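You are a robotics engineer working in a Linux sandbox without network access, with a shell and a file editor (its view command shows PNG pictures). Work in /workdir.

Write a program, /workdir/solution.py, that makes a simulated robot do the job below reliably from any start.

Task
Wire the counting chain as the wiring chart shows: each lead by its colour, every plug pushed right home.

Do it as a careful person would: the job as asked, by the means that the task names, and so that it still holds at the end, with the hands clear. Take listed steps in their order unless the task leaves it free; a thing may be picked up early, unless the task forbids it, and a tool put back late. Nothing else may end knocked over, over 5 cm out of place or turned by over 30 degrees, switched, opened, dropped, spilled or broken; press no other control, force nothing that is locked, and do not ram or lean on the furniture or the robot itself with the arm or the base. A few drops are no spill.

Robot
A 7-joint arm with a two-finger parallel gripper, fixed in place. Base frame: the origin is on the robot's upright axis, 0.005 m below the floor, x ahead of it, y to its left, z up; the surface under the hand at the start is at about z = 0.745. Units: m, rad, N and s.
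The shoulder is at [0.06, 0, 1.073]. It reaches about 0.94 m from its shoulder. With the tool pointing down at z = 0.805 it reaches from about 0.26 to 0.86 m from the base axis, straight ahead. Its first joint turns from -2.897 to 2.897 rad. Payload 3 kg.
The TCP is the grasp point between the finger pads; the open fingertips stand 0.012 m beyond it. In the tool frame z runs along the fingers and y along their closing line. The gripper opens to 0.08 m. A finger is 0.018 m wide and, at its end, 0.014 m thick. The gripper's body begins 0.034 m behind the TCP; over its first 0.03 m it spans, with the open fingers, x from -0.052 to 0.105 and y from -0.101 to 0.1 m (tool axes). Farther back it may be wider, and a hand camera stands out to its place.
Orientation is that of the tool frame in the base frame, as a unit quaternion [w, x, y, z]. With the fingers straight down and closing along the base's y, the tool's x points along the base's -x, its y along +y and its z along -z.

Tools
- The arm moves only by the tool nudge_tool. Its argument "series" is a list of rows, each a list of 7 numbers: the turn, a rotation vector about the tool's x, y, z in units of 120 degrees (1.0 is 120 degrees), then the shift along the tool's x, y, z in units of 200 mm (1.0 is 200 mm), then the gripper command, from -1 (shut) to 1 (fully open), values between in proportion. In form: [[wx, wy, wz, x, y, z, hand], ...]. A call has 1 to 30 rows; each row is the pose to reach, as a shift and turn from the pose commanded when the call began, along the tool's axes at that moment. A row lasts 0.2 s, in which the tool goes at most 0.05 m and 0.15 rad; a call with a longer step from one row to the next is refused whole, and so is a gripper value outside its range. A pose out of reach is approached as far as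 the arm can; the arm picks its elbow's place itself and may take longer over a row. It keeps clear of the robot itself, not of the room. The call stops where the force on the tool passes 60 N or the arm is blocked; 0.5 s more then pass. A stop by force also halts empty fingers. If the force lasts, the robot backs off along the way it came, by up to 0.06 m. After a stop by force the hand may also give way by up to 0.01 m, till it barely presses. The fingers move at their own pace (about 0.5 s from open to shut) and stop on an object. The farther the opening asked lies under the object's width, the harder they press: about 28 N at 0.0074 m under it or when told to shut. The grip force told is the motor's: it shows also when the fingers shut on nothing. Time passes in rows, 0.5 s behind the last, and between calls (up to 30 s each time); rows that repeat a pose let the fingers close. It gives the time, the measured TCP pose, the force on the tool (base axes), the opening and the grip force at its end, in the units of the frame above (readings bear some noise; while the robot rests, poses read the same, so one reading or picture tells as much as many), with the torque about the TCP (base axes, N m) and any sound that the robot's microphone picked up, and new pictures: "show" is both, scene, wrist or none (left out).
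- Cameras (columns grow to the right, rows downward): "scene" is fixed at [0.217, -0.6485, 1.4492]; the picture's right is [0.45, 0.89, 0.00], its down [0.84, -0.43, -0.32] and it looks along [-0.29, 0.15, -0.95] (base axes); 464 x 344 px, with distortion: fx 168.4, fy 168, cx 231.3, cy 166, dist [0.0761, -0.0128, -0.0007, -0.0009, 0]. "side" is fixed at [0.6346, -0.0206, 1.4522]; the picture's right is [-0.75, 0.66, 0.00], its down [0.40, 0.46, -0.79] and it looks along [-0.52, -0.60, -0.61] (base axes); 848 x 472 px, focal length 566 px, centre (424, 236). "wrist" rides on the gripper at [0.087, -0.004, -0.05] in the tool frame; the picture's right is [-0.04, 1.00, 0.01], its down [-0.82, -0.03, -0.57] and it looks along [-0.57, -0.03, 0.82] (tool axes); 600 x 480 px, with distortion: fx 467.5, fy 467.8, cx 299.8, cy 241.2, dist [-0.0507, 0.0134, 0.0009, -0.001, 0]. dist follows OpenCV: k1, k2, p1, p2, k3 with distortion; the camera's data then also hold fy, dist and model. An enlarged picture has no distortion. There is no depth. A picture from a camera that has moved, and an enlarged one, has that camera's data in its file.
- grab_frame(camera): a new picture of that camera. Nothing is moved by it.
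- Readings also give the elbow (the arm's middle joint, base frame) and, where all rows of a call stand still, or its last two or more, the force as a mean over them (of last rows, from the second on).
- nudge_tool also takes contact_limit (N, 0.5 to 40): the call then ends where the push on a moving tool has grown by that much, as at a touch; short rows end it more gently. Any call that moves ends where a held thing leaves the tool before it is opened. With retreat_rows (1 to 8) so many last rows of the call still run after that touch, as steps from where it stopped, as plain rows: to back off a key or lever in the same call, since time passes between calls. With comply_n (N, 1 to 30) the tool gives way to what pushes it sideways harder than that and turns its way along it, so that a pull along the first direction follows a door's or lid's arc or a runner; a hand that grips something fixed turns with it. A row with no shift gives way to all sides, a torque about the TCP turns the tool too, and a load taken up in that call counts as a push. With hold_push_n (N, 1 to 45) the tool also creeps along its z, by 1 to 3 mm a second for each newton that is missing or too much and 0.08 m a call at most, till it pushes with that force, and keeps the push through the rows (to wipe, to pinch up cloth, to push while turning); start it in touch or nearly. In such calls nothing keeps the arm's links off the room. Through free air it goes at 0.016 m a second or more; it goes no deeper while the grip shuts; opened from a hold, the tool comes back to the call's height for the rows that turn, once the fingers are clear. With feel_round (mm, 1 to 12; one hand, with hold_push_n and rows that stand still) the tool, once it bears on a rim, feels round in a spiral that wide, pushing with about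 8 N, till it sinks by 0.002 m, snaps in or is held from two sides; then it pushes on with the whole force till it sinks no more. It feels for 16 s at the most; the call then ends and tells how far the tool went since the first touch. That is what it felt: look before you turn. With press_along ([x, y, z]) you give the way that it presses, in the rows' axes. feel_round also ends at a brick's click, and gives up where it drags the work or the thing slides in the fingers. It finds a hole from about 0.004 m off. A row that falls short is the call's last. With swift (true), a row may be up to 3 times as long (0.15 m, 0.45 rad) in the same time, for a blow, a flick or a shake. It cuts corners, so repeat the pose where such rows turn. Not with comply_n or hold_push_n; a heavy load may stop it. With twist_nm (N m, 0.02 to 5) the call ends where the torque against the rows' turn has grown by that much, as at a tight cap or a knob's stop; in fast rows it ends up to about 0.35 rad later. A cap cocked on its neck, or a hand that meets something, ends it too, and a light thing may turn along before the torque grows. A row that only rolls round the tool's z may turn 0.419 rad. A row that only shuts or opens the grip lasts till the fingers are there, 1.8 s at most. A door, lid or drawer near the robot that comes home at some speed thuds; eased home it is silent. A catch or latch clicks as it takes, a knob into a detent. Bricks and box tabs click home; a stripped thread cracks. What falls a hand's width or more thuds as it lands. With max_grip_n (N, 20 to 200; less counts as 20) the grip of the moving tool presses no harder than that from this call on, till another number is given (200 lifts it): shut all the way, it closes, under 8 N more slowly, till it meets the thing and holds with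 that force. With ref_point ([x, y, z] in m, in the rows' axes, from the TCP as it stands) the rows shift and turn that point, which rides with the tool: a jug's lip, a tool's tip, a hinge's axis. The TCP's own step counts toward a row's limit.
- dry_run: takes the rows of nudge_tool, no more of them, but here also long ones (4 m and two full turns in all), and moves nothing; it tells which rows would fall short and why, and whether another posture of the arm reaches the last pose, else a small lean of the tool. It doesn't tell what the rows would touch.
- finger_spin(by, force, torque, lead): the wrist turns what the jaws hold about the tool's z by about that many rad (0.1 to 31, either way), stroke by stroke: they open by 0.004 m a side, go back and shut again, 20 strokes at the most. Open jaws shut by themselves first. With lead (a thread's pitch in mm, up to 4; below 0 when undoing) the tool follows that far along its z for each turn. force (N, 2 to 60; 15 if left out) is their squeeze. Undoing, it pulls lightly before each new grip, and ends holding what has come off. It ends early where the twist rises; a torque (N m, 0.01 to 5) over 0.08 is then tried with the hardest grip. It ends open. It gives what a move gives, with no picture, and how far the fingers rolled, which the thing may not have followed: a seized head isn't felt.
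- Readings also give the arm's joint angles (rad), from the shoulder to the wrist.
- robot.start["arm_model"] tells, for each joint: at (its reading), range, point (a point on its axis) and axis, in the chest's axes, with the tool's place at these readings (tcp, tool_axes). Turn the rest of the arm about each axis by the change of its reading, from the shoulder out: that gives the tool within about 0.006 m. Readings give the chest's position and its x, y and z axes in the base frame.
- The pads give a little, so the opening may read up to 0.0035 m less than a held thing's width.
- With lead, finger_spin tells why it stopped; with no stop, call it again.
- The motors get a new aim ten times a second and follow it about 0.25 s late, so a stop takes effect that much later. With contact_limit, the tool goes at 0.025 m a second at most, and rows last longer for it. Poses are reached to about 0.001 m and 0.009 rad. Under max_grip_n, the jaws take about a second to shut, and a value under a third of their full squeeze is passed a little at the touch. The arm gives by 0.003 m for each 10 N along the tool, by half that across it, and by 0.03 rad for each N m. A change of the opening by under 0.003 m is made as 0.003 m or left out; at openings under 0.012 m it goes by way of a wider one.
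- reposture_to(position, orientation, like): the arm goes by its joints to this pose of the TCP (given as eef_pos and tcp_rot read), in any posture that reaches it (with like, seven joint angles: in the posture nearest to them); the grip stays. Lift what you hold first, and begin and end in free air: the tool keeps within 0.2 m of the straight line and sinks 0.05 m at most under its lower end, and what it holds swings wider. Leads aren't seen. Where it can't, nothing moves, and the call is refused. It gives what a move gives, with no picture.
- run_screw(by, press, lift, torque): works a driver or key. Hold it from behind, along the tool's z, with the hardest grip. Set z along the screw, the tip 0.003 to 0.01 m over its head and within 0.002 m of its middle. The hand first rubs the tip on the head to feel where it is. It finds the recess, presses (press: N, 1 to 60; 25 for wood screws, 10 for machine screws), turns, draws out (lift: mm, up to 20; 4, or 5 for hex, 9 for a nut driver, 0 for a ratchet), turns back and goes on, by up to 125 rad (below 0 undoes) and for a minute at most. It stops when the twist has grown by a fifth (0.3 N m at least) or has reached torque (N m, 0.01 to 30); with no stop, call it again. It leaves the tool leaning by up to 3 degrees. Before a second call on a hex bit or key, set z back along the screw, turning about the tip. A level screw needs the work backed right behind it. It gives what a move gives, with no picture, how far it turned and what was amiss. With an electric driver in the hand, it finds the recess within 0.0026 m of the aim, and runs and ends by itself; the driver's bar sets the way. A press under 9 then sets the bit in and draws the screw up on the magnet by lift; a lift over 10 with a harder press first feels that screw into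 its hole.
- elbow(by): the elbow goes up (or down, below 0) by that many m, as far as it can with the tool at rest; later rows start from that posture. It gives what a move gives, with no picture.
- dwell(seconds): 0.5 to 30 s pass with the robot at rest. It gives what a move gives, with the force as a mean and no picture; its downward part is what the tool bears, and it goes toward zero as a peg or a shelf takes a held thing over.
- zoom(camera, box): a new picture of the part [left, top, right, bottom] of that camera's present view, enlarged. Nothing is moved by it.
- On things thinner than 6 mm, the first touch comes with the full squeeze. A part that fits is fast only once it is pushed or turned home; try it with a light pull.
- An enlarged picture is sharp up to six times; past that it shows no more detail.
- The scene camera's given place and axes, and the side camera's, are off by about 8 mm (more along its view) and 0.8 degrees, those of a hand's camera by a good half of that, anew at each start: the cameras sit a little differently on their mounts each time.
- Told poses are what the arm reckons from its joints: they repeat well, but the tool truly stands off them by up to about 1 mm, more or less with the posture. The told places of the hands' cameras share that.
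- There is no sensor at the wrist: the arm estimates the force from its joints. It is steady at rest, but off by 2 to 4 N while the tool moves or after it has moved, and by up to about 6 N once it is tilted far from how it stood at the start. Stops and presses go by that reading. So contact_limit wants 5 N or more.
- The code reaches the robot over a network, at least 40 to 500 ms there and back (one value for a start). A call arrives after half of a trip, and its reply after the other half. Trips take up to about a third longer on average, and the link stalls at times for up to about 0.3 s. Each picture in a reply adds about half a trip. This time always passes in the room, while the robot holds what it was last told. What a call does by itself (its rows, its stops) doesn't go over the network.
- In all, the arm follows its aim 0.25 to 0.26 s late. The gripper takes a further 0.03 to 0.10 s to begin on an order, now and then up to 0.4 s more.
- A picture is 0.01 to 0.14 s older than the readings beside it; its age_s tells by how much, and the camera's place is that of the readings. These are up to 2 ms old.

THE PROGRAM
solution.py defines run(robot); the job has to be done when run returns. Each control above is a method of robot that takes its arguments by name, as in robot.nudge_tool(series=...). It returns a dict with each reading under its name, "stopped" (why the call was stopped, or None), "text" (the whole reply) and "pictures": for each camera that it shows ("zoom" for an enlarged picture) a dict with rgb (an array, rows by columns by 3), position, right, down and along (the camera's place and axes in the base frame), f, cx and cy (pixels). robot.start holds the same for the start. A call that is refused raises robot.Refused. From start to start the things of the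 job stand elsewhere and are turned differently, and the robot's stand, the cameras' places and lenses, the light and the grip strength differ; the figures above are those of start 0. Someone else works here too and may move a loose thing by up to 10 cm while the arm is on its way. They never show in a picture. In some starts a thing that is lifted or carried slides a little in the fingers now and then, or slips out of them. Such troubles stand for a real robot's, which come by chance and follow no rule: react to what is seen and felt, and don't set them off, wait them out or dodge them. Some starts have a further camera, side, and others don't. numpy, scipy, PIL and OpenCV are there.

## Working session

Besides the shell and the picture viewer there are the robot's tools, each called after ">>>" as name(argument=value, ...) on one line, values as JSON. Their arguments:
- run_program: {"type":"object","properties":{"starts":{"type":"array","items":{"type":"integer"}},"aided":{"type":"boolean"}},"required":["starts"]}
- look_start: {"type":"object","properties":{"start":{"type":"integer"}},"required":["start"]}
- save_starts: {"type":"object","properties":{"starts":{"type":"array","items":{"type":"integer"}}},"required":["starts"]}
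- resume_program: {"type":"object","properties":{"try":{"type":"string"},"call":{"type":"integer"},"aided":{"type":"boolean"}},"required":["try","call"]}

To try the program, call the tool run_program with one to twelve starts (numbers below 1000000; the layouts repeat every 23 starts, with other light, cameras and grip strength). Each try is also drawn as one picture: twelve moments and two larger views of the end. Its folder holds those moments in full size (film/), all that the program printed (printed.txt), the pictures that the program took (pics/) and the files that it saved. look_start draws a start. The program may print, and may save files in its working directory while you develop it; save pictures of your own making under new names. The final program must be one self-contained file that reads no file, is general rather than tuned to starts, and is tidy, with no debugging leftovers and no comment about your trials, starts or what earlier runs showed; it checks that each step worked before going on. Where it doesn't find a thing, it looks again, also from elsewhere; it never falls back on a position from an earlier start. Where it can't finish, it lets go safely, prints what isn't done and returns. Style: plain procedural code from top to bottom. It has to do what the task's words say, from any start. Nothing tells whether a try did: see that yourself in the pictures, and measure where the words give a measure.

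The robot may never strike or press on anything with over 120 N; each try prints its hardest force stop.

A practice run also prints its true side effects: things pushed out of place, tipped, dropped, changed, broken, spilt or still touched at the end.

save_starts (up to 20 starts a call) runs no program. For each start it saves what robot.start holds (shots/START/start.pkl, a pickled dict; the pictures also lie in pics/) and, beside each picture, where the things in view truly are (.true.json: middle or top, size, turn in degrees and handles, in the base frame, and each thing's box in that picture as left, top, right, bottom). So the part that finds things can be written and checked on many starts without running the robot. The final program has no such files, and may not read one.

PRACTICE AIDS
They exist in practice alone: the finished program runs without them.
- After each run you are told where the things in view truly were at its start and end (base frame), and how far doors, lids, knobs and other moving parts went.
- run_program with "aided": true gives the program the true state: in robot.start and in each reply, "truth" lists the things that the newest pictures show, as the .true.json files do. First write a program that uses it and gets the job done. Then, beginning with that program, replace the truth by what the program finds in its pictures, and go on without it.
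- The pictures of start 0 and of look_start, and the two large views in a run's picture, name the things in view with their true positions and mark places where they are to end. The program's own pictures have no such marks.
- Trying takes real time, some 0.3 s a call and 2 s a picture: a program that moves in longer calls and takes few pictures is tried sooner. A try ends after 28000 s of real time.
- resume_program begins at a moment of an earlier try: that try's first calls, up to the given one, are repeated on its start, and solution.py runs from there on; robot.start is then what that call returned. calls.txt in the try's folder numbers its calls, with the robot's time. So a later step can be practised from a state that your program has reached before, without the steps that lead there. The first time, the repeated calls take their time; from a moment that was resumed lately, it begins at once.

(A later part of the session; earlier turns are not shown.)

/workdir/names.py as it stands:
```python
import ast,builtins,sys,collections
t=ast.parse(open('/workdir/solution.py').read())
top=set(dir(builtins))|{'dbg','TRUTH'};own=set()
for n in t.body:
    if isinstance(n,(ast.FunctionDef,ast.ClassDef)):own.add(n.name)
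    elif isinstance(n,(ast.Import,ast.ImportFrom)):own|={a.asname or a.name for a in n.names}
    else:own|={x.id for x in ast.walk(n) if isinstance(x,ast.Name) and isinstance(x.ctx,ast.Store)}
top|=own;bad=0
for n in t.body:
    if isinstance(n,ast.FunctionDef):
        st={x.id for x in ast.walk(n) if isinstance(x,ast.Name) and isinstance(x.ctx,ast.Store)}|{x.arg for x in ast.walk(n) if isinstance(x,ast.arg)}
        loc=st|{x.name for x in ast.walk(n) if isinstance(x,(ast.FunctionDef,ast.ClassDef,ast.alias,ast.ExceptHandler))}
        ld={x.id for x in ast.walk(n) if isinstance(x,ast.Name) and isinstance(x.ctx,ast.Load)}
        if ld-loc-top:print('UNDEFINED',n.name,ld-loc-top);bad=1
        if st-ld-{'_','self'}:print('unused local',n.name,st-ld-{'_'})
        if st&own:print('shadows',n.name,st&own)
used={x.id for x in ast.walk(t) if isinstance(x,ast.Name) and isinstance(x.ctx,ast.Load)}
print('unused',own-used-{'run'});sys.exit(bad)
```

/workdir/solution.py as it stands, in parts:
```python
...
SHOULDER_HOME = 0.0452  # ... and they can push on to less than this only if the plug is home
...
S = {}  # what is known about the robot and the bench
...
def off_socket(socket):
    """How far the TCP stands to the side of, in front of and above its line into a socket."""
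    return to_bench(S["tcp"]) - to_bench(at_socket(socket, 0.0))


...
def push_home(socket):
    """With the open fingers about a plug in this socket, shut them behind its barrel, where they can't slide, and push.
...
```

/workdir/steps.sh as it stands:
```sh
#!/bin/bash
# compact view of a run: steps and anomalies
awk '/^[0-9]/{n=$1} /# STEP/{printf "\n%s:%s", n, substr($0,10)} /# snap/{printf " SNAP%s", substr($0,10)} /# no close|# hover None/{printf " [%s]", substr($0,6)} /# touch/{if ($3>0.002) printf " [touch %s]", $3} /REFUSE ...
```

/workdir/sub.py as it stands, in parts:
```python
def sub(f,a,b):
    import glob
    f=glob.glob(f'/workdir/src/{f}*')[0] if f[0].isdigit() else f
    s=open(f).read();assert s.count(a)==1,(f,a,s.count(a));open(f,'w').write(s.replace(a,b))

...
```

```bash
cd /workdir && ls && wc -l src/* solution.py && cat build.sh && cat src/70* src/80* src/90*
```

```text
__pycache__
base.py
build.sh
cal.py
cal2.py
cal3.py
devwrap.py
dv.py
e1.py
exp1.py
exp2.py
exp3.py
f.sh
hv.py
ih.py
ih2.py
jq.py
judge.py
lib.py
m1.py
m2.py
m3.py
m4.py
mont.py
names.py
ori.py
pics
plot0.py
pr.py
runs
shots
snapq.py
solution.py
src
src_v1
src_v2
src_v3
st.sh
start0
steps.sh
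story.py
sub.py
t_all.py
t_all2.py
t_ik.py
t_ik2.py
t_ov.py
t_pl.py
t_plan.py
t_r.py
t_rack.py
v
    55 src/00_head.py
    96 src/10_arm.py
   101 src/20_move.py
    70 src/30_cam.py
   145 src/40_rack.py
   172 src/50_leads.py
   273 src/60_plan.py
    75 src/65_look.py
   355 src/70_act.py
    19 src/85_begin.py
    35 src/90_run.py
  1441 solution.py
  2837 total
#!/bin/bash
# dev build keeps dbg lines and the logging wrapper; "final" strips both
cd /workdir
if [ "$1" = final ]; then cat src/*.py | grep -v '^ *dbg(' > solution.py; else cat src/*.py devwrap.py > solution.py; fi
python3 -m py_compile solution.py && wc -l solution.py
python3 names.py
# ---------------------------------------------------------------- handling

def hover(point, axes):
    return travel(at_height(point, SAFE_HEIGHT), axes, descent=SAFE_HEIGHT - 0.01)


def rise():
    """Lift the empty hand clear and open it wide; where a lead clings to it, slacken that lead and try again."""
    for _ in range(6):
        start = S["tcp"]
        if to_bench(start)[2] > SAFE_HEIGHT - 0.005 and np.linalg.norm(S["force"]) < TAUT:
            return
        if haul(at_height(start, 0.085)):
            S["opening"] = 0.08
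            if haul(at_height(start, SAFE_HEIGHT + 0.03)):
                return
        dbg('NOTE caught', S["pull"])
        line(start, step=0.012, contact_limit=20)
        eased = start + 0.025 * unit(direction(S["pull"]))
        if hand_room(eased, S["axes"], S["opening"]) > 0.003:
            line(eased, step=0.005, contact_limit=TAUT)


def touch_down(point, tilt):
    """Lower the fingertips onto the table and ease them off it again; how much too high they came to rest."""
    floor = touch_height(tilt)
    if line(at_height(point, floor + 0.018), step=0.02):
        line(at_height(point, floor - 0.0025), step=0.0012, hold=2, contact_limit=9)
    height = to_bench(S["tcp"])[2]
    dbg('touch', float(height - floor))
    line(at_height(point, height + 0.0005))
    return height - floor


def feel_table(bench):
    """Find the table's height by touch, at a bare spot, and fit the rack again with it."""
    space = np.minimum(free_space(sum(bench["masks"].values())), 0.06) - 0.06 * np.hypot(MAP_U, MAP_V - 0.12)
    space[(MAP_V < 0.09) | (MAP_V > 0.32) | (np.abs(MAP_U) > 0.34)] = -np.inf
    row, column = np.unravel_index(space.argmax(), space.shape)
    spot, tilt = from_cells(column, row, 0), 0.2
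    if hover(spot, tool_axes(S["rack"][3], tilt)):
        line(at_height(spot, touch_height(tilt) + 0.012), opening=PLUG_OPENING)
        line(at_height(spot, touch_height(tilt) - 0.008), step=0.001, contact_limit=7)
        if S["stopped"] and abs(to_bench(S["tcp"])[2] - touch_height(tilt)) < 0.006:
            dbg('table', float(to_bench(S["tcp"])[2] - touch_height(tilt)))
            fit_rack(S["rack_views"], S["rack"], S["tcp"][2] - touch_height(tilt), 0.0003)
        line(at_height(spot, SAFE_HEIGHT))


def set_down():
    """Lower what the fingers hold to the table, as far as there is room, and let go."""
    for height in (0.02, 0.045, CARRY_HEIGHT, 0.13):
        low = at_height(S["aim"][0], height)
        if hand_room(low, S["axes"], 0.03) > 0.003:
            haul(low)
            break
    grip(S["width"] + 0.014)


def close_up(plan):
    """Where the spot that a draw takes hold of lies, seen from close by; None if it has gone."""
    picture = look_down_at(plan["point"])
    if picture is None:
        return None
    if plan["on_barrel"]:
        seen = refine_plug(plan["plug"], [picture])
        return None if seen is None else plan["point"] + grip_point(seen) - grip_point(plan["plug"])
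    rows, columns = np.nonzero(table_map([picture])[plan["plug"]["colour"]] > 0.6)
    seen = from_cells(columns, rows, 0.002)
    distance = np.linalg.norm(seen - plan["point"], axis=1)
    return seen[distance < distance.min() + 0.004].mean(0) if len(seen) and distance.min() < 0.012 else None


def draw_clear(plan):
    """Draw a plug to where the hand can get at it. A barrel is taken above the cables that lie beside it."""
    S["tried"].append(("draw", plan["point"]))
    point, tilt, axes = close_up(plan), plan["tilt"], tool_axes(plan["heading"], plan["tilt"])
    if point is None:
        dbg('NOTE gone')
        return
    shortfall = 0.004 - hand_room(at_height(point, touch_height(tilt)), axes, plan["opening"])
    point = point - max(0.0, shortfall) * unit(S["rack"][3])
    if not hover(point, axes):
        return
    line(at_height(point, CARRY_HEIGHT), opening=plan["opening"])
    if plan["on_barrel"]:
        haul(at_height(point, touch_height(tilt) + 0.0042))
    else:
        touch_down(point, tilt)
    grip(0.0)
    dbg('NOTE w', round(S["width"] * 1000, 1))
    for part in (0, 1 / 3, 2 / 3, 1):
        if S["width"] < 0.0005 or not haul(*draw_pose(plan, part)):
            dbg('NOTE draw ended', part)
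            break
    set_down()


def holding_plug():
    return 0.0115 < S["width"] < 0.0148


def pick_up(plug):
    """Take a plug off the table by its barrel. True if the fingers hold it."""
    above = look_down_at(plug["place"])
    seen = None if above is None else refine_plug(plug, [above])
    heading = None if seen is None else grasp_heading(seen, 0.0)
    if heading is None or not hover(grip_point(seen), tool_axes(heading, TILT)):
        dbg('NOTE no close-up', seen is None, heading)
        return False
    dbg('above', to_bench(seen["place"]), float(np.degrees(wrap(seen["heading"] - S["rack"][3]))))
    line(at_height(grip_point(seen), CARRY_HEIGHT), opening=PLUG_OPENING)
    seen = refine_plug(seen, [above, look()]) or seen
    dbg('hover', *([None] if seen is None else [to_bench(seen["place"]), float(np.degrees(wrap(seen["heading"] - S["rack"][3]))), float(np.degrees(seen["pitch"]))]))
    if to_bench(seen["place"])[2] > 0.013 or abs(seen["pitch"]) > 0.5:
        dbg('NOTE raised')
        return False
    point = at_height(grip_point(seen), touch_height(TILT))
    leeway = 0.005 if repeats("plug", plug["place"]) > 1 else 0.0025
    if hand_room(point, S["aim"][1], PLUG_OPENING) < 0.002 or touch_down(point, TILT) > leeway:
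        dbg('NOTE no touch')
        return False
    grip(0.0)
    if holding_plug():
        return True
    dbg('NOTE bad width', S["width"])
    grip(max(PLUG_OPENING, S["width"] + 0.006))
    return False


def hoisting_way(plug, under, turn):
    """Waypoints (u, v, w, turn from the rack) that peel a lead off the table, or out from under what lies on it."""
    covered = arch_depth(plug["cable"]) > 0
    for spots in under.values():
        covered[np.linalg.norm(plug["cable"][:, None] - spots, axis=2).argmin(0)] = True
    free = np.flatnonzero(np.r_[covered[:-1], True])[0]
    way = []
    for height, index, part in ((0.14, 8, 1.0), (0.3, 32, 0.6), (HOIST_HEIGHT, 62, 0.2)):
        u, v, _ = to_bench(plug["cable"][min(index, free)])
        way.append((np.clip(u, -0.38, 0.38), np.clip(v, 0.14, 0.32), height, part * turn))
    return way


def laying_way(course):
    """Waypoints (u, v, w, turn from the rack) that lay a hanging lead down along a course."""
    way = []
    for height, index in ((HOIST_HEIGHT, 0), (0.44, 0), (0.40, 13), (0.30, 37)):
        outward = wrap(bearing(course[index]) - S["rack"][3])
        turn = np.clip(wrap(direction(course[index + 10] - course[index]) - S["rack"][3]), outward - 1.2, outward + 1.2)
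        u, v, _ = to_bench(course[index] + HANGS_BEHIND * unit(S["rack"][3] + 0.85 * turn))
        way.append((u, v, height, turn))
    return way


def way_to_socket(plan):
    """Waypoints (u, v, w, turn from the rack) that bring the held plug in front of its socket."""
    u, v, _ = to_bench(S["tcp"])
    turn, goal = wrap(direction(S["axes"][:, 2]) - S["rack"][3]), SOCKET_U[plan["socket"]]
    if plan["course"] is None:
        between = [((2 * u + goal) / 3, max(0.14, v - 0.03), 0.13, 0.7 * turn)]
    else:
        between = hoisting_way(plan["plug"], plan["under"], turn) + laying_way(plan["course"])
    return [(u, v, 0.04, turn), (u, max(v, 0.14), 0.05, turn)] + between + [(goal, 0.11, 0.13, 0.0)]


def carry(way):
    """Carry the held plug through waypoints; how many it passes before it is lost or held back."""
    for count, (u, v, w, turn) in enumerate(way):
        if not haul(on_bench(u, v, w), tool_axes(S["rack"][3] + turn, TILT)) or not holding_plug():
            return count
        if w > 0.1:
            ease_posture()
        dbg('way', count, TRUTH())
    return len(way)


def at_socket(socket, depth, aside=0.0, higher=0.0):
    """Where the TCP stands, `depth` from the instrument's front, when the held plug is in line with a socket."""
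    return on_bench(SOCKET_U[socket] + S["felt_aside"] + aside, depth,
                    SOCKET_HEIGHT + touch_height(TILT) - PLUG_RADIUS + higher)


def off_socket(socket):
    """How far the TCP stands to the side of, in front of and above its line into a socket."""
    return to_bench(S["tcp"]) - to_bench(at_socket(socket, 0.0))


def bottom_out(socket, deepest):
    """A plug snaps a little short of home: push on until it goes no further."""
    for _ in range(4):
        depth = off_socket(socket)[1]
        if S["stopped"] or depth < deepest or np.linalg.norm(S["force"] - S["unloaded"]) > 48:
            break
        line(S["aim"][0] + 0.0025 * unit(S["rack"][3]), step=0.006, hold=2)
        if depth - off_socket(socket)[1] < 0.0005:
            break


def press(socket, push, lever=0.0, height=0.0, deepest=0.023):
    """Push the held plug with this force, giving way to the sides; up to `lever` newtons urge it into line.

    True once it has snapped home."""
    facing = S["rack"][3]
    frame, steps = np.array([unit(facing), unit(facing - np.pi / 2), UP]), np.array([0.003, 0.002, 0.002])
    for count in range(10):
        aside, depth, higher = off_socket(socket)
        wanted = np.r_[push, np.clip([-aside / 0.0003, (height - higher) / 0.0001], -lever, lever)]
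        lacking = wanted - frame @ (S["unloaded"] - S["force"])
        settled = count and np.abs(lacking).max() < 3.5
        if settled or S["snapped"] or S["stopped"] or depth < deepest or np.hypot(aside, higher) > 0.011:
            break
        line(S["aim"][0] + np.clip(GIVE * lacking, -steps, steps) @ frame, step=0.006, hold=2)
    if S["snapped"]:
        bottom_out(socket, deepest)
    dbg('snap' if S["snapped"] else 'NOTE', push, lever, (1000 * off_socket(socket)).round(1))
    return S["snapped"]


def in_hole(socket):
    """Whether the held plug stands level with its pin in a socket: unpushed, it then won't move to either side."""
    centre, aside, moved = S["tcp"], unit(S["rack"][3] - np.pi / 2), 0.0
    if abs(off_socket(socket)[2]) > 0.004:
        return False
    for shift in (0.0, 0.003, -0.003, 0.0):
        line(centre + shift * aside, step=0.004, hold=1)
        moved = max(moved, abs((S["tcp"] - centre) @ aside))
    dbg('NOTE wiggle', round(1000 * moved, 1))
    return moved < 0.0015


def work_in(socket):
    """Lever a plug that sticks in its socket level, rock it and push harder. True if it can be let go."""
    efforts = ((26,), (22, 16), (35,), (35, 6, 0.01), (35, 6, -0.01), (44,))
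    return any(press(socket, *effort) for effort in efforts) or in_hole(socket)


def back_off():
    """Draw the held plug straight back from a socket."""
    u, _, w = to_bench(S["tcp"])
    line(S["tcp"], step=0.006)
    line(on_bench(u, GRIP_BACK + TIP + 0.012, w), step=0.003)


def insert(socket):
    """Feel for a socket with the held plug, which may point up or down, and push it in. True if it can be let go."""
    rim, depths = GRIP_BACK + TIP, {}
    untried = [(0, 0.0005), (0, -0.0035), (0, 0.0045), (0, -0.0075), (0.004, 0), (-0.004, 0)]
    while untried:
        offset = untried.pop(0)
        if not haul(at_socket(socket, rim + 0.005, *offset)) or not holding_plug():
            break
        S["unloaded"], S["snapped"] = S["force"], False
        if press(socket, 19):
            return True
        reached = off_socket(socket)
        if reached[1] > rim - 0.003:
            rim, depths[offset] = max(rim, reached[1]), reached[1]
            deepest = min(depths, key=depths.get)
            if depths[deepest] < rim - 0.003:
                untried.insert(0, deepest)
        elif work_in(socket):
            return True
        elif np.linalg.norm(off_socket(socket) - reached) > 0.004:
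            break  # the plug has shifted in the fingers
        else:
            rim, depths = reached[1], {}
        back_off()
    return False


def let_go():
    """Take the push off a plug that sits in its socket, and open the fingers."""
    line(S["tcp"], step=0.004)
    grip(PLUG_OPENING + 0.004)


def lay_aside(socket, side):
    """Lay the held plug down on the table, some way off a socket that didn't take it."""
    carry([(SOCKET_U[socket], 0.11, 0.13, 0.0), (SOCKET_U[socket] + 0.1 * side, 0.22, 0.13, -side)])
    set_down()


def lead_of(socket):
    return next(colour for colour, sockets in CHART.items() if socket in sockets)


def push_home(socket):
    """With the open fingers about a plug in this socket, shut them behind its barrel, where they can't slide, and push.

    A plug that still doesn't go home is pulled out and laid aside."""
    haul(at_socket(socket, BEHIND_BARREL))
    S["unloaded"], S["snapped"] = S["force"], False
    grip(0.0)
    there = S["width"] > 0.0008
    home = there and (any(press(socket, 48, 8, height, 0.038) for height in (0.0, 0.002, -0.001))
                      or 0.038 < off_socket(socket)[1] < SHOULDER_HOME)
    dbg('NOTE shoulder', S["width"], home)
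    let_go()
    if home:
        return
    S["plugged"].remove(socket)
    if there:
        haul(at_socket(socket, GRIP_BACK + SEATED + 0.003))
        grip(0.0)
        back_off()
        lay_aside(socket, np.sign(SOCKET_U[socket] - SOCKET_U[list(CHART[lead_of(socket)])].mean()))


def leave_socket():
    haul(S["aim"][0] + 0.03 * UP - 0.01 * unit(S["rack"][3]))
    rise()


def check_socket(socket):
    """Look whether a plug sits right home; if that isn't plain, feel for it and push it again."""
    seated = {"colour": lead_of(socket), "place": on_bench(SOCKET_U[socket], SEATED, SOCKET_HEIGHT),
              "heading": S["rack"][3], "pitch": 0.0}
    picture = look_down_at(on_bench(SOCKET_U[socket], 0.04, 0))
    seen = None if picture is None else refine_plug(seated, [picture])
    dbg('NOTE', socket, None if seen is None else (1000 * (to_bench(seen["place"]) - to_bench(seated["place"])))[:2].round(1))
    if seen is not None and np.linalg.norm(seen["place"] - seated["place"]) < 0.0028:
        return
    position = at_socket(socket, BEHIND_BARREL)
    if travel(at_height(position, SAFE_HEIGHT), tool_axes(S["rack"][3], TILT), descent=0.11):
        line(position + 0.03 * UP, opening=PLUG_OPENING + 0.004)
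        push_home(socket)
        leave_socket()


def plug_in(plan):
    """Take one plug from the table to its socket; lay it down again if it doesn't go in."""
    socket = plan["socket"]
    S["tried"].append(("plug", plan["plug"]["place"]))
    if not pick_up(plan["plug"]):
        return
    way = way_to_socket(plan)
    passed = carry(way)
    if passed == len(way) and insert(socket):
        let_go()
        S["plugged"].add(socket)
        S["felt_aside"] += off_socket(socket)[0]
        if not S["snapped"]:
            push_home(socket)
        leave_socket()
        return
    dbg('NOTE not in', passed, S["width"])
    if passed == len(way):
        back_off()
    if passed == len(way) and plan["course"] is not None:
        lay_aside(socket, np.sign(SOCKET_U[socket] - to_bench(plan["course"][0])[0]))
    else:
        carry(way[:passed][::-1])
        set_down()


def wire_up():
    """Look, then draw a plug clear or plug one in, till all are in; then check each, and redo any that isn't home."""
    feel_table(survey_table())
    for _ in range(MOST_STEPS):
        step = choose_step(survey_table())
        if step is not None:
            action, plan = step
            dbg('STEP', plan["plug"]["colour"], *([plan["socket"], to_bench(plan["plug"]["place"])[:2].round(3), round(np.degrees(wrap(plan["plug"]["heading"] - S["rack"][3])))] + ([] if plan["course"] is None else [to_bench(plan["course"][4])[:2].round(3), round(np.degrees(wrap(direction(plan["course"][0] - plan["course"][4]) - S["rack"][3])))]) if "socket" in plan else ['draw', round(float(plan["cost"]), 1), 's', plan["s"], to_bench(plan["point"])[:2].round(3), to_bench(plan["end"])[:2].round(3), 'head', round(np.degrees(wrap(plan["heading"] - S["rack"][3]))), round(np.degrees(plan["turn"])), 'tilt', plan["tilt"],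 'open', round(1000 * plan["opening"]), 'final', plan["final"]]))
            S["steps"].append(plan["plug"]["colour"])
            action(plan)
            rise()
        if step is None or len(S["plugged"]) == len(SOCKETS):
            believed = sorted(S["plugged"])
            for socket in believed:
                check_socket(socket)
            if len(S["plugged"]) == len(believed):
                break
    overview([(0.0, -0.08)])


def run(robot):
    begin(robot)
    if not find_rack():
        print("Not done: the instruments weren't found, so no lead is plugged in.")
        return
    try:
        wire_up()
    except robot.Refused as refusal:
        print(f"Stopped, since the robot refused a move: {refusal}")
        set_down()
        rise()
    for colour, sockets in CHART.items():
        for socket in sockets:
            if socket not in S["plugged"]:
                print(f"Not done: the {colour} lead isn't in {SOCKETS[socket]}.")cat: 'src/80*': No such file or directory
```

```bash
cd /workdir && cat src/00* src/10* src/20* src/85* sub.py
```

```text
"""Wire the counting chain: plug each coloured lead into the two sockets that the chart names."""
import functools

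import cv2
import numpy as np
from scipy import ndimage, sparse
from scipy.optimize import least_squares
from scipy.sparse.csgraph import dijkstra
from scipy.spatial.transform import Rotation

UP = np.array([0.0, 0.0, 1.0])
TABLE_GUESS = 0.745
JOINT_MARGIN = 0.15

# The rack of instruments. Its frame: u along the row, v out of the fronts, w up from the table.
BOXES = [(-0.329, -0.221), (-0.212, -0.078), (-0.067, 0.067), (0.078, 0.212), (0.221, 0.329)]
BOX_TOP = 0.114
SOCKETS = ["HV SUPPLY OUT", "DETECTOR HV", "DETECTOR SIGNAL", "ANALYSER IN",
           "ANALYSER OUT", "AMPLIFIER IN", "AMPLIFIER OUT", "COUNTER IN"]
SOCKET_U = np.array([-0.275, -0.178, -0.112, -0.033, 0.033, 0.112, 0.178, 0.275])
SOCKET_HEIGHT = 0.045
TABLE_END = 0.57  # the hand keeps within this of the rack's middle

# The wiring chart, as each lead's pair of sockets; and each lead's hue in degrees.
CHART = {"red": (0, 1), "yellow": (2, 5), "blue": (3, 6), "green": (4, 7)}
HUES = {"red": 0.0, "yellow": 48.0, "blue": 222.0, "green": 138.0}

# A plug's place is the point of its axis where the coloured barrel meets the metal sleeve.
PLUG_RADIUS = 0.007
BARREL = 0.019  # from that place back to the barrel's shoulder
TAIL = 0.029  # ... back to where the cable begins
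TIP = 0.022  # ... on to the pin's tip
SEATED = 0.0115  # ... on to the instrument's front, once it is home
CABLE = 0.39

# Leaning the hand by TILT keeps its camera off the table and its front off the instruments.
TILT = np.radians(30)
GRIP_BACK = 0.016
BEHIND_BARREL = 0.053  # this far from an instrument, the fingers shut on the cable of a plug in it
SHOULDER_HOME = 0.0452  # ... and they can push on to less than this only if the plug is home
PLUG_OPENING = 0.023
SAFE_HEIGHT = 0.16
CARRY_HEIGHT = 0.075
HOIST_HEIGHT = 0.48  # a lead that is held by one plug hangs clear of the table
HANGS_BEHIND = 0.052  # ... this far behind the fingers
GIVE = 0.00035  # the arm gives by about so many metres to each newton
TAUT = 9.0  # a pull of so many newtons means that a lead is caught
MOST_STEPS = 32

# The table map has one cell per millimetre.
MAP_U, MAP_V = np.meshgrid(np.arange(-0.62, 0.62, 0.001), np.arange(0.0, 0.56, 0.001))

S = {}  # what is known about the robot and the bench


# ---------------------------------------------------------------- arm

def unit(angle):
    return np.array([np.cos(angle), np.sin(angle), 0.0 * angle]).T


def direction(vector):
    return np.arctan2(vector[..., 1], vector[..., 0])


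def wrap(angle):
    return (angle + np.pi) % (2 * np.pi) - np.pi


def tool_axes(heading, tilt):
    """Tool frame with the camera facing `heading` and the fingers leaning that way by `tilt`."""
    z = unit(heading) * np.sin(tilt) - UP * np.cos(tilt)
    x = -unit(heading) * np.cos(tilt) - UP * np.sin(tilt)
    return np.column_stack([x, np.cross(z, x), z])


def turn_matrix(vector):
    return cv2.Rodrigues(np.asarray(vector, float))[0]


def turn_vector(matrix):
    return Rotation.from_matrix(matrix).as_rotvec()


def forward(joints):
    """TCP position, tool axes and Jacobian at these joint angles."""
    model = S["model"]
    turn, shift = S["chest_axes"], S["chest"]
    axes, points = np.empty((7, 3)), np.empty((7, 3))
    for i in range(7):
        axes[i] = turn @ model["axis"][i]
        points[i] = turn @ model["point"][i] + shift
        turn = turn @ turn_matrix(model["axis"][i] * (joints[i] - model["at"][i]))
        shift = points[i] - turn @ model["point"][i]
    tcp = turn @ model["tcp"] + shift
    return tcp, turn @ model["tool_axes"].T, np.vstack([np.cross(axes, tcp - points).T, axes.T])


def solve_joints(position, axes, seed, liked, weights):
    """Joint angles for a pose, near `liked` and clear of the limits; None if it is out of reach."""
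    low, high = S["model"]["range"].T
    soft_low, soft_high = low + JOINT_MARGIN, high - JOINT_MARGIN
    scale = np.array([300.0] * 3 + [100.0] * 3)
    joints = np.clip(seed, soft_low, soft_high)
    for _ in range(80):
        tcp, now, jacobian = forward(joints)
        error = np.r_[position - tcp, turn_vector(axes @ now.T)]
        excess = np.clip(joints, soft_low, soft_high) - joints
        barrier = 100.0 * (excess != 0)
        jacobian = jacobian * scale[:, None]
        step = np.linalg.solve(jacobian.T @ jacobian + np.diag(weights + barrier + 0.3),
                               jacobian.T @ (error * scale) + weights * (liked - joints) + barrier * excess)
        size = np.abs(step).max()
        if size < 1e-3:
            break
        joints = joints + step * min(1.0, 0.3 / size)
    reached = np.linalg.norm(error[:3]) < 0.002 and np.linalg.norm(error[3:]) < 0.01
    inside = np.all(joints > low + 0.04) and np.all(joints < high - 0.04)
    return joints if reached and inside else None


def bearing(position):
    return direction(position - S["shoulder"])


def posture(position, axes):
    """An easy posture for a pose, with the elbow up and the forearm untwisted, or None."""
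    low, high = S["model"]["range"].T
    azimuth, heading, middle = bearing(position), np.arctan2(-axes[0, 1], axes[1, 1]), (low[6] + high[6]) / 2
    liked = np.array([azimuth, 0.4, 0.0, 2.0, 0.0, 0.6, middle + wrap(azimuth - heading - middle)])
    weights = np.array([0.25, 0, 0.35, 0, 2.0, 0, 0])

    def strain(joints):
        near_limit = np.maximum(0, 0.25 - np.minimum(joints - low, high - joints))
        return weights @ (joints - liked) ** 2 + 30 * near_limit @ near_limit

    found = [solve_joints(position, axes, liked + swivel * np.array([-1, 0, 1, 0, 0, 0, 0]), liked, weights)
             for swivel in (0.0, 0.8, -0.8)]
    return min((joints for joints in found if joints is not None and np.abs(joints[[2, 4]]).max() < 1.8),
               key=strain, default=None)


def posture_above(position, axes, height):
    """The posture, `height` over a pose, from which the arm comes straight down into an easy one."""
    joints = posture(position, axes)
    for part in (1 / 3, 2 / 3, 1):
        if joints is not None:
            joints = solve_joints(position + part * height * UP, axes, joints, joints, np.ones(7))
    return joints


def take(reply):
    """Keep the readings of a reply."""
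    w, x, y, z = reply["tcp_rot"]
    S["tcp"] = np.array(reply["eef_pos"], float)
    S["axes"] = Rotation.from_quat([x, y, z, w]).as_matrix()
    S["joints"] = np.array(reply["joint angles"], float)
    S["force"] = np.array(reply.get("mean force", reply["force"]), float)
    S["width"], S["stopped"], S["text"] = reply["grip_width"], reply.get("stopped"), reply.get("text", "")
    S["snapped"] = S.get("snapped") or "snap" in S["text"]


def arrived(reply, position, axes):
    """Keep the readings of a move and note the pose that is now commanded. True if it ran to its end."""
    take(reply)
    whole = not S["stopped"] and "out of reach" not in S["text"]
    S["aim"] = (position, axes) if whole else (S["tcp"], S["axes"])
    return whole


def line(position, axes=None, opening=None, step=0.04, hold=0, **options):
    """Move the TCP straight to a pose; `hold` more rows stay there. True if it gets there."""
    start, start_axes = S["aim"]
    axes = start_axes if axes is None else axes
    S["opening"] = S["opening"] if opening is None else min(opening, 0.08)
    shift, turn = start_axes.T @ (position - start), turn_vector(start_axes.T @ axes)
    count = int(max(np.linalg.norm(shift) / step, np.linalg.norm(turn) / 0.14)) + 1
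    if count + hold > 30:
        return (line((start + position) / 2, start_axes @ turn_matrix(turn / 2), step=step, **options)
                and line(position, axes, step=step, hold=hold, **options))
    whole = np.r_[turn / np.radians(120), shift / 0.2]
    rows = [(whole * min(1.0, (i + 1) / count)).tolist() + [float(S["opening"] / 0.04 - 1)]
            for i in range(count + hold)]
    return arrived(S["robot"].nudge_tool(series=rows, **options), position, axes)


def grip(opening):
    line(S["aim"][0], opening=opening, hold=3)


def joint_path(start, end, joints_a, joints_b, slack, depth=0):
    """Postures after joints_a up to joints_b that keep the TCP within `slack` of a straight line."""
    middle, between = (start + end) / 2, (joints_a + joints_b) / 2
    tcp, axes, _ = forward(between)
    lean = sum(np.arcsin(-forward(joints)[1][2, 0]) for joints in (joints_a, joints_b)) / 2
    level = tool_axes(np.arctan2(-axes[0, 1], axes[1, 1]), lean)
    stray = np.linalg.norm(tcp - middle) + 0.1 * np.linalg.norm(turn_vector(level @ axes.T))
    if depth < 3 and stray > slack:
        joints = solve_joints(middle, level, between, between, np.ones(7))
        if joints is not None:
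            return (joint_path(start, middle, joints_a, joints, slack, depth + 1)
                    + joint_path(middle, end, joints, joints_b, slack, depth + 1))
    return [joints_b]


def travel(position, axes, slack=0.03, descent=0.0):
    """Go through free air to a pose, in a posture fit to go down by `descent`. True if it gets there."""
    goal = posture_above(position - descent * UP, axes, descent)
    if goal is None:
        return False
    for joints in joint_path(S["tcp"], position, S["joints"], goal, slack):
        place, turned = (position, axes) if joints is goal else forward(joints)[:2]
        x, y, z, w = Rotation.from_matrix(turned).as_quat().tolist()
        try:
            arrived(S["robot"].reposture_to(position=place.tolist(), orientation=[w, x, y, z], like=joints.tolist()),
                    place, turned)
        except S["robot"].Refused:
            line(place, turned)
        if S["stopped"]:
            return False
    return np.linalg.norm(S["tcp"] - position) < 0.01


def ease_posture():
    """With the tool at rest, bring an arm that has wandered back into an easy posture."""
    easy = posture(*S["aim"])
    if easy is not None and np.abs(easy - S["joints"]).max() > 0.2:
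        travel(*S["aim"], slack=0.012)


def haul(position, axes=None):
    """Go to a pose slowly enough to stop and give way if a lead draws taut. False if one does."""
    start, axes = S["tcp"], S["aim"][1] if axes is None else axes
    touches = 0
    for _ in range(5):
        before = S["tcp"]
        whole = line(position, axes, step=0.012, contact_limit=TAUT)
        S["pull"] = S["force"]
        touches += bool(S["stopped"]) and np.linalg.norm(S["tcp"] - before) < 0.02
        if np.linalg.norm(S["pull"]) > TAUT or touches > 1:
            dbg('NOTE taut', S["force"])
            back = start - S["tcp"]
            line(S["tcp"] + back * 0.03 / max(0.03, np.linalg.norm(back)), step=0.008)
            return False
        if whole:
            break
        if not S["stopped"]:
            dbg('NOTE short')
            ease_posture()
    return not S["stopped"]


# ---------------------------------------------------------------- the job

def begin(robot):
    """Note the arm's build, the wrist camera's place on the hand and the first readings."""
    start = robot.start
    take(start)
    wrist = start["pictures"]["wrist"]
    S["robot"] = robot
    S["model"] = {key: np.array(value, float) for key, value in start["arm_model"].items()}
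    S["chest"] = np.array(start["chest position"], float)
    S["chest_axes"] = np.array(start["chest axes"], float).T
    S["shoulder"] = S["chest"] + S["chest_axes"] @ S["model"]["point"][0]
    S["home"], S["aim"], S["opening"] = S["tcp"], (S["tcp"], S["axes"]), 0.08
    S["lens"] = S["axes"].T @ (wrist["position"] - S["tcp"])
    S["sight"] = S["axes"].T @ wrist["along"]
    S["mount"], S["felt_aside"] = np.zeros(6), 0.0
    S["plugged"], S["tried"], S["steps"], S["reach"] = set(), [], [], {}


def sub(f,a,b):
    import glob
    f=glob.glob(f'/workdir/src/{f}*')[0] if f[0].isdigit() else f
    s=open(f).read();assert s.count(a)==1,(f,a,s.count(a));open(f,'w').write(s.replace(a,b))

def func(f,name,new):
    import glob,re
    f=glob.glob(f'/workdir/src/{f}*')[0];s=open(f).read()
    m=re.search(r'^def %s\(.*?(?=^def |^# ---|\Z)'%name,s,re.S|re.M);open(f,'w').write(s[:m.start()]+(new.strip('\n')+'\n\n\n' if new else '')+s[m.end():])
```

```bash
cd /workdir && cat st.sh f.sh snapq.py judge.py; ls runs | tail -20
```

```text
#!/bin/bash
for d in "$@"; do echo "== $d $(cat $d/printed.txt | head -5)"; ./steps.sh $d | sed -E 's/( \[REFUSED\]){2,}/ [REFUSED+]/g; s/, /,/g; s/ 0\.0 \[/ [/g; s/ head .* final [-0-9]+//; s/0\.([0-9]{2})[0-9]/.\1/g; s/\[[0-7] \[[-0-9.]+,([-0-9.]+)\]\]/\1/g' | grep -v '^$'; done
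#!/bin/bash
# f.sh run from to : log lines between two calls
awk -v a=$2 -v b=$3 '/^[0-9]/{n=$1} n>=a&&n<=b' runs/$1/dev.txt | sed 's/stops so far.*//; s/(the readings.*//; s/stopped in row [0-9]*: the force on the tool changed.*/TOUCH/; s/nudge line<//; s/repos travel</R /; s/ t=[0-9.]*//; s/, /,/g' | cut -c1-150
import re,glob,sys,numpy as np
U=np.array([-275,-178,-112,-33,33,112,178,275])
rows=[]
for d in sys.argv[1:]:
    L=open(d+'/dev.txt').read().split('\n');seq={};cur=[]
    chk={}
    for l in L:
        m=re.search(r'p=\[([-\d.]+), ([-\d.]+), ([-\d.]+)\] F=\[([-\d.]+), ([-\d.]+)',l)
        if m and ('<press<' in l or '<bottom' in l or '<let_go<' in l and 'grip' not in l):
            cur.append((float(m[2]),float(m[5]),'heard: snap' in l))
            if 'let_go' in l: seq[abs(U-float(m[1])).argmin()]=cur;cur=[]
        elif m: cur=[]
        m=re.match(r'   # NOTE (\d) \[([-\d.]+), ([-\d.]+)\]',l)
        if m: chk[int(m[1])]=float(m[3])
    med=np.median(list(chk.values()))
    for k,c in seq.items():
        i=[j for j,x in enumerate(c) if x[2]]
        if i and k in chk: rows.append((chk[k]-med,d[-4:],k,c[max(0,i[0]-1):]))
rows.sort(reverse=True)
for r in rows[:14]+rows[-5:]: print('%.1f'%r[0],r[1],r[2],' '.join('%.1f/%.0f%s'%(a,b,'*'*s) for a,b,s in r[3]))
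a=np.array([(r[0],len(r[3])>3) for r in rows])
for f in (0,1):print('more push after snap',f,(a[:,1]==f).sum(),np.percentile(a[a[:,1]==f,0],[5,50,80,95]).round(2) if (a[:,1]==f).any() else '')
from lib import *
# seated positions from the last truth of aided runs, in the program's rack frame
for d in sys.argv[1:]:
    L,pics=open_run(d);T={}
    for p in pics[-2:]:
        for t in p['truth'] or []:
            if 'plug' in t['name']:
                b=to_bench(np.array(t['centre']));k=abs(SOCKET_U-b[0]).argmin();T[k,t['name'][0]]=((b-[SOCKET_U[k],0,0])*1000).round(1).tolist()
    print(d,' '.join(f'{k}{c}{v}' for (k,c),v in sorted(T.items())))
019_start2315
019_start2317
019_start2319
019_start2321
019_start2323
020_start130
020_start2302
020_start2304
020_start2305
020_start2306
020_start2308
020_start2310
020_start2312
020_start2314
020_start2316
020_start2318
020_start2323
021_start133
022_start2305
023_start130
```

```bash
cd /workdir && python3 - <<'E'
from sub import *
sub('70','''def push_home(socket):''','''def push_home(socket, snapped=False):''')
sub('70','''                      or 0.038 < off_socket(socket)[1] < SHOULDER_HOME)''','''                      or snapped or 0.038 < off_socket(socket)[1] < SHOULDER_HOME)''')
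sub('70','''        S["felt_aside"] += off_socket(socket)[0]
        if not S["snapped"]:
            push_home(socket)
''','''        aside, depth, _ = off_socket(socket)
        S["felt_aside"] += aside
        if not S["snapped"] or depth < SLID_THROUGH:
            push_home(socket, S["snapped"])
''')
sub('70','height=0.0, deepest=0.023):','height=0.0, deepest=SLID_THROUGH):')
sub('00','''GRIP_BACK = 0.016
''','''GRIP_BACK = 0.016
SLID_THROUGH = 0.023  # fingers that push a plug come this near an instrument only by sliding along the barrel
''')
E
./build.sh && sed -n '/^def plug_in/,/^def wire_up/p' solution.py; grep -h -B8 -A1 'NOTE shoulder' runs/02[0-3]_start*/dev.txt | grep '# ' | cut -c1-70 | head -40
```

```text
1443 solution.py
unused local run {'self', 'Refused', 'start'}
unused set()
def plug_in(plan):
    """Take one plug from the table to its socket; lay it down again if it doesn't go in."""
    socket = plan["socket"]
    S["tried"].append(("plug", plan["plug"]["place"]))
    if not pick_up(plan["plug"]):
        return
    way = way_to_socket(plan)
    passed = carry(way)
    if passed == len(way) and insert(socket):
        let_go()
        S["plugged"].add(socket)
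        aside, depth, _ = off_socket(socket)
        S["felt_aside"] += aside
        if not S["snapped"] or depth < SLID_THROUGH:
            push_home(socket, S["snapped"])
        leave_socket()
        return
    dbg('NOTE not in', passed, S["width"])
    if passed == len(way):
        back_off()
    if passed == len(way) and plan["course"] is not None:
        lay_aside(socket, np.sign(SOCKET_U[socket] - to_bench(plan["course"][0])[0]))
    else:
        carry(way[:passed][::-1])
        set_down()


# ---------------------------------------------------------------- the job

def begin(robot):
    """Note the arm's build, the wrist camera's place on the hand and the first readings."""
    start = robot.start
    take(start)
    wrist = start["pictures"]["wrist"]
    S["robot"] = robot
    S["model"] = {key: np.array(value, float) for key, value in start["arm_model"].items()}
    S["chest"] = np.array(start["chest position"], float)
    S["chest_axes"] = np.array(start["chest axes"], float).T
    S["shoulder"] = S["chest"] + S["chest_axes"] @ S["model"]["point"][0]
    S["home"], S["aim"], S["opening"] = S["tcp"], (S["tcp"], S["axes"]), 0.08
    S["lens"] = S["axes"].T @ (wrist["position"] - S["tcp"])
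    S["sight"] = S["axes"].T @ wrist["along"]
    S["mount"], S["felt_aside"] = np.zeros(6), 0.0
    S["plugged"], S["tried"], S["steps"], S["reach"] = set(), [], [], {}


def wire_up():
   # NOTE 35 6 [-2.3, 33.9, -0.8]
   # NOTE 44 0.0 [-2.6, 33.8, -0.8]
   # NOTE shoulder 0.0 False
```

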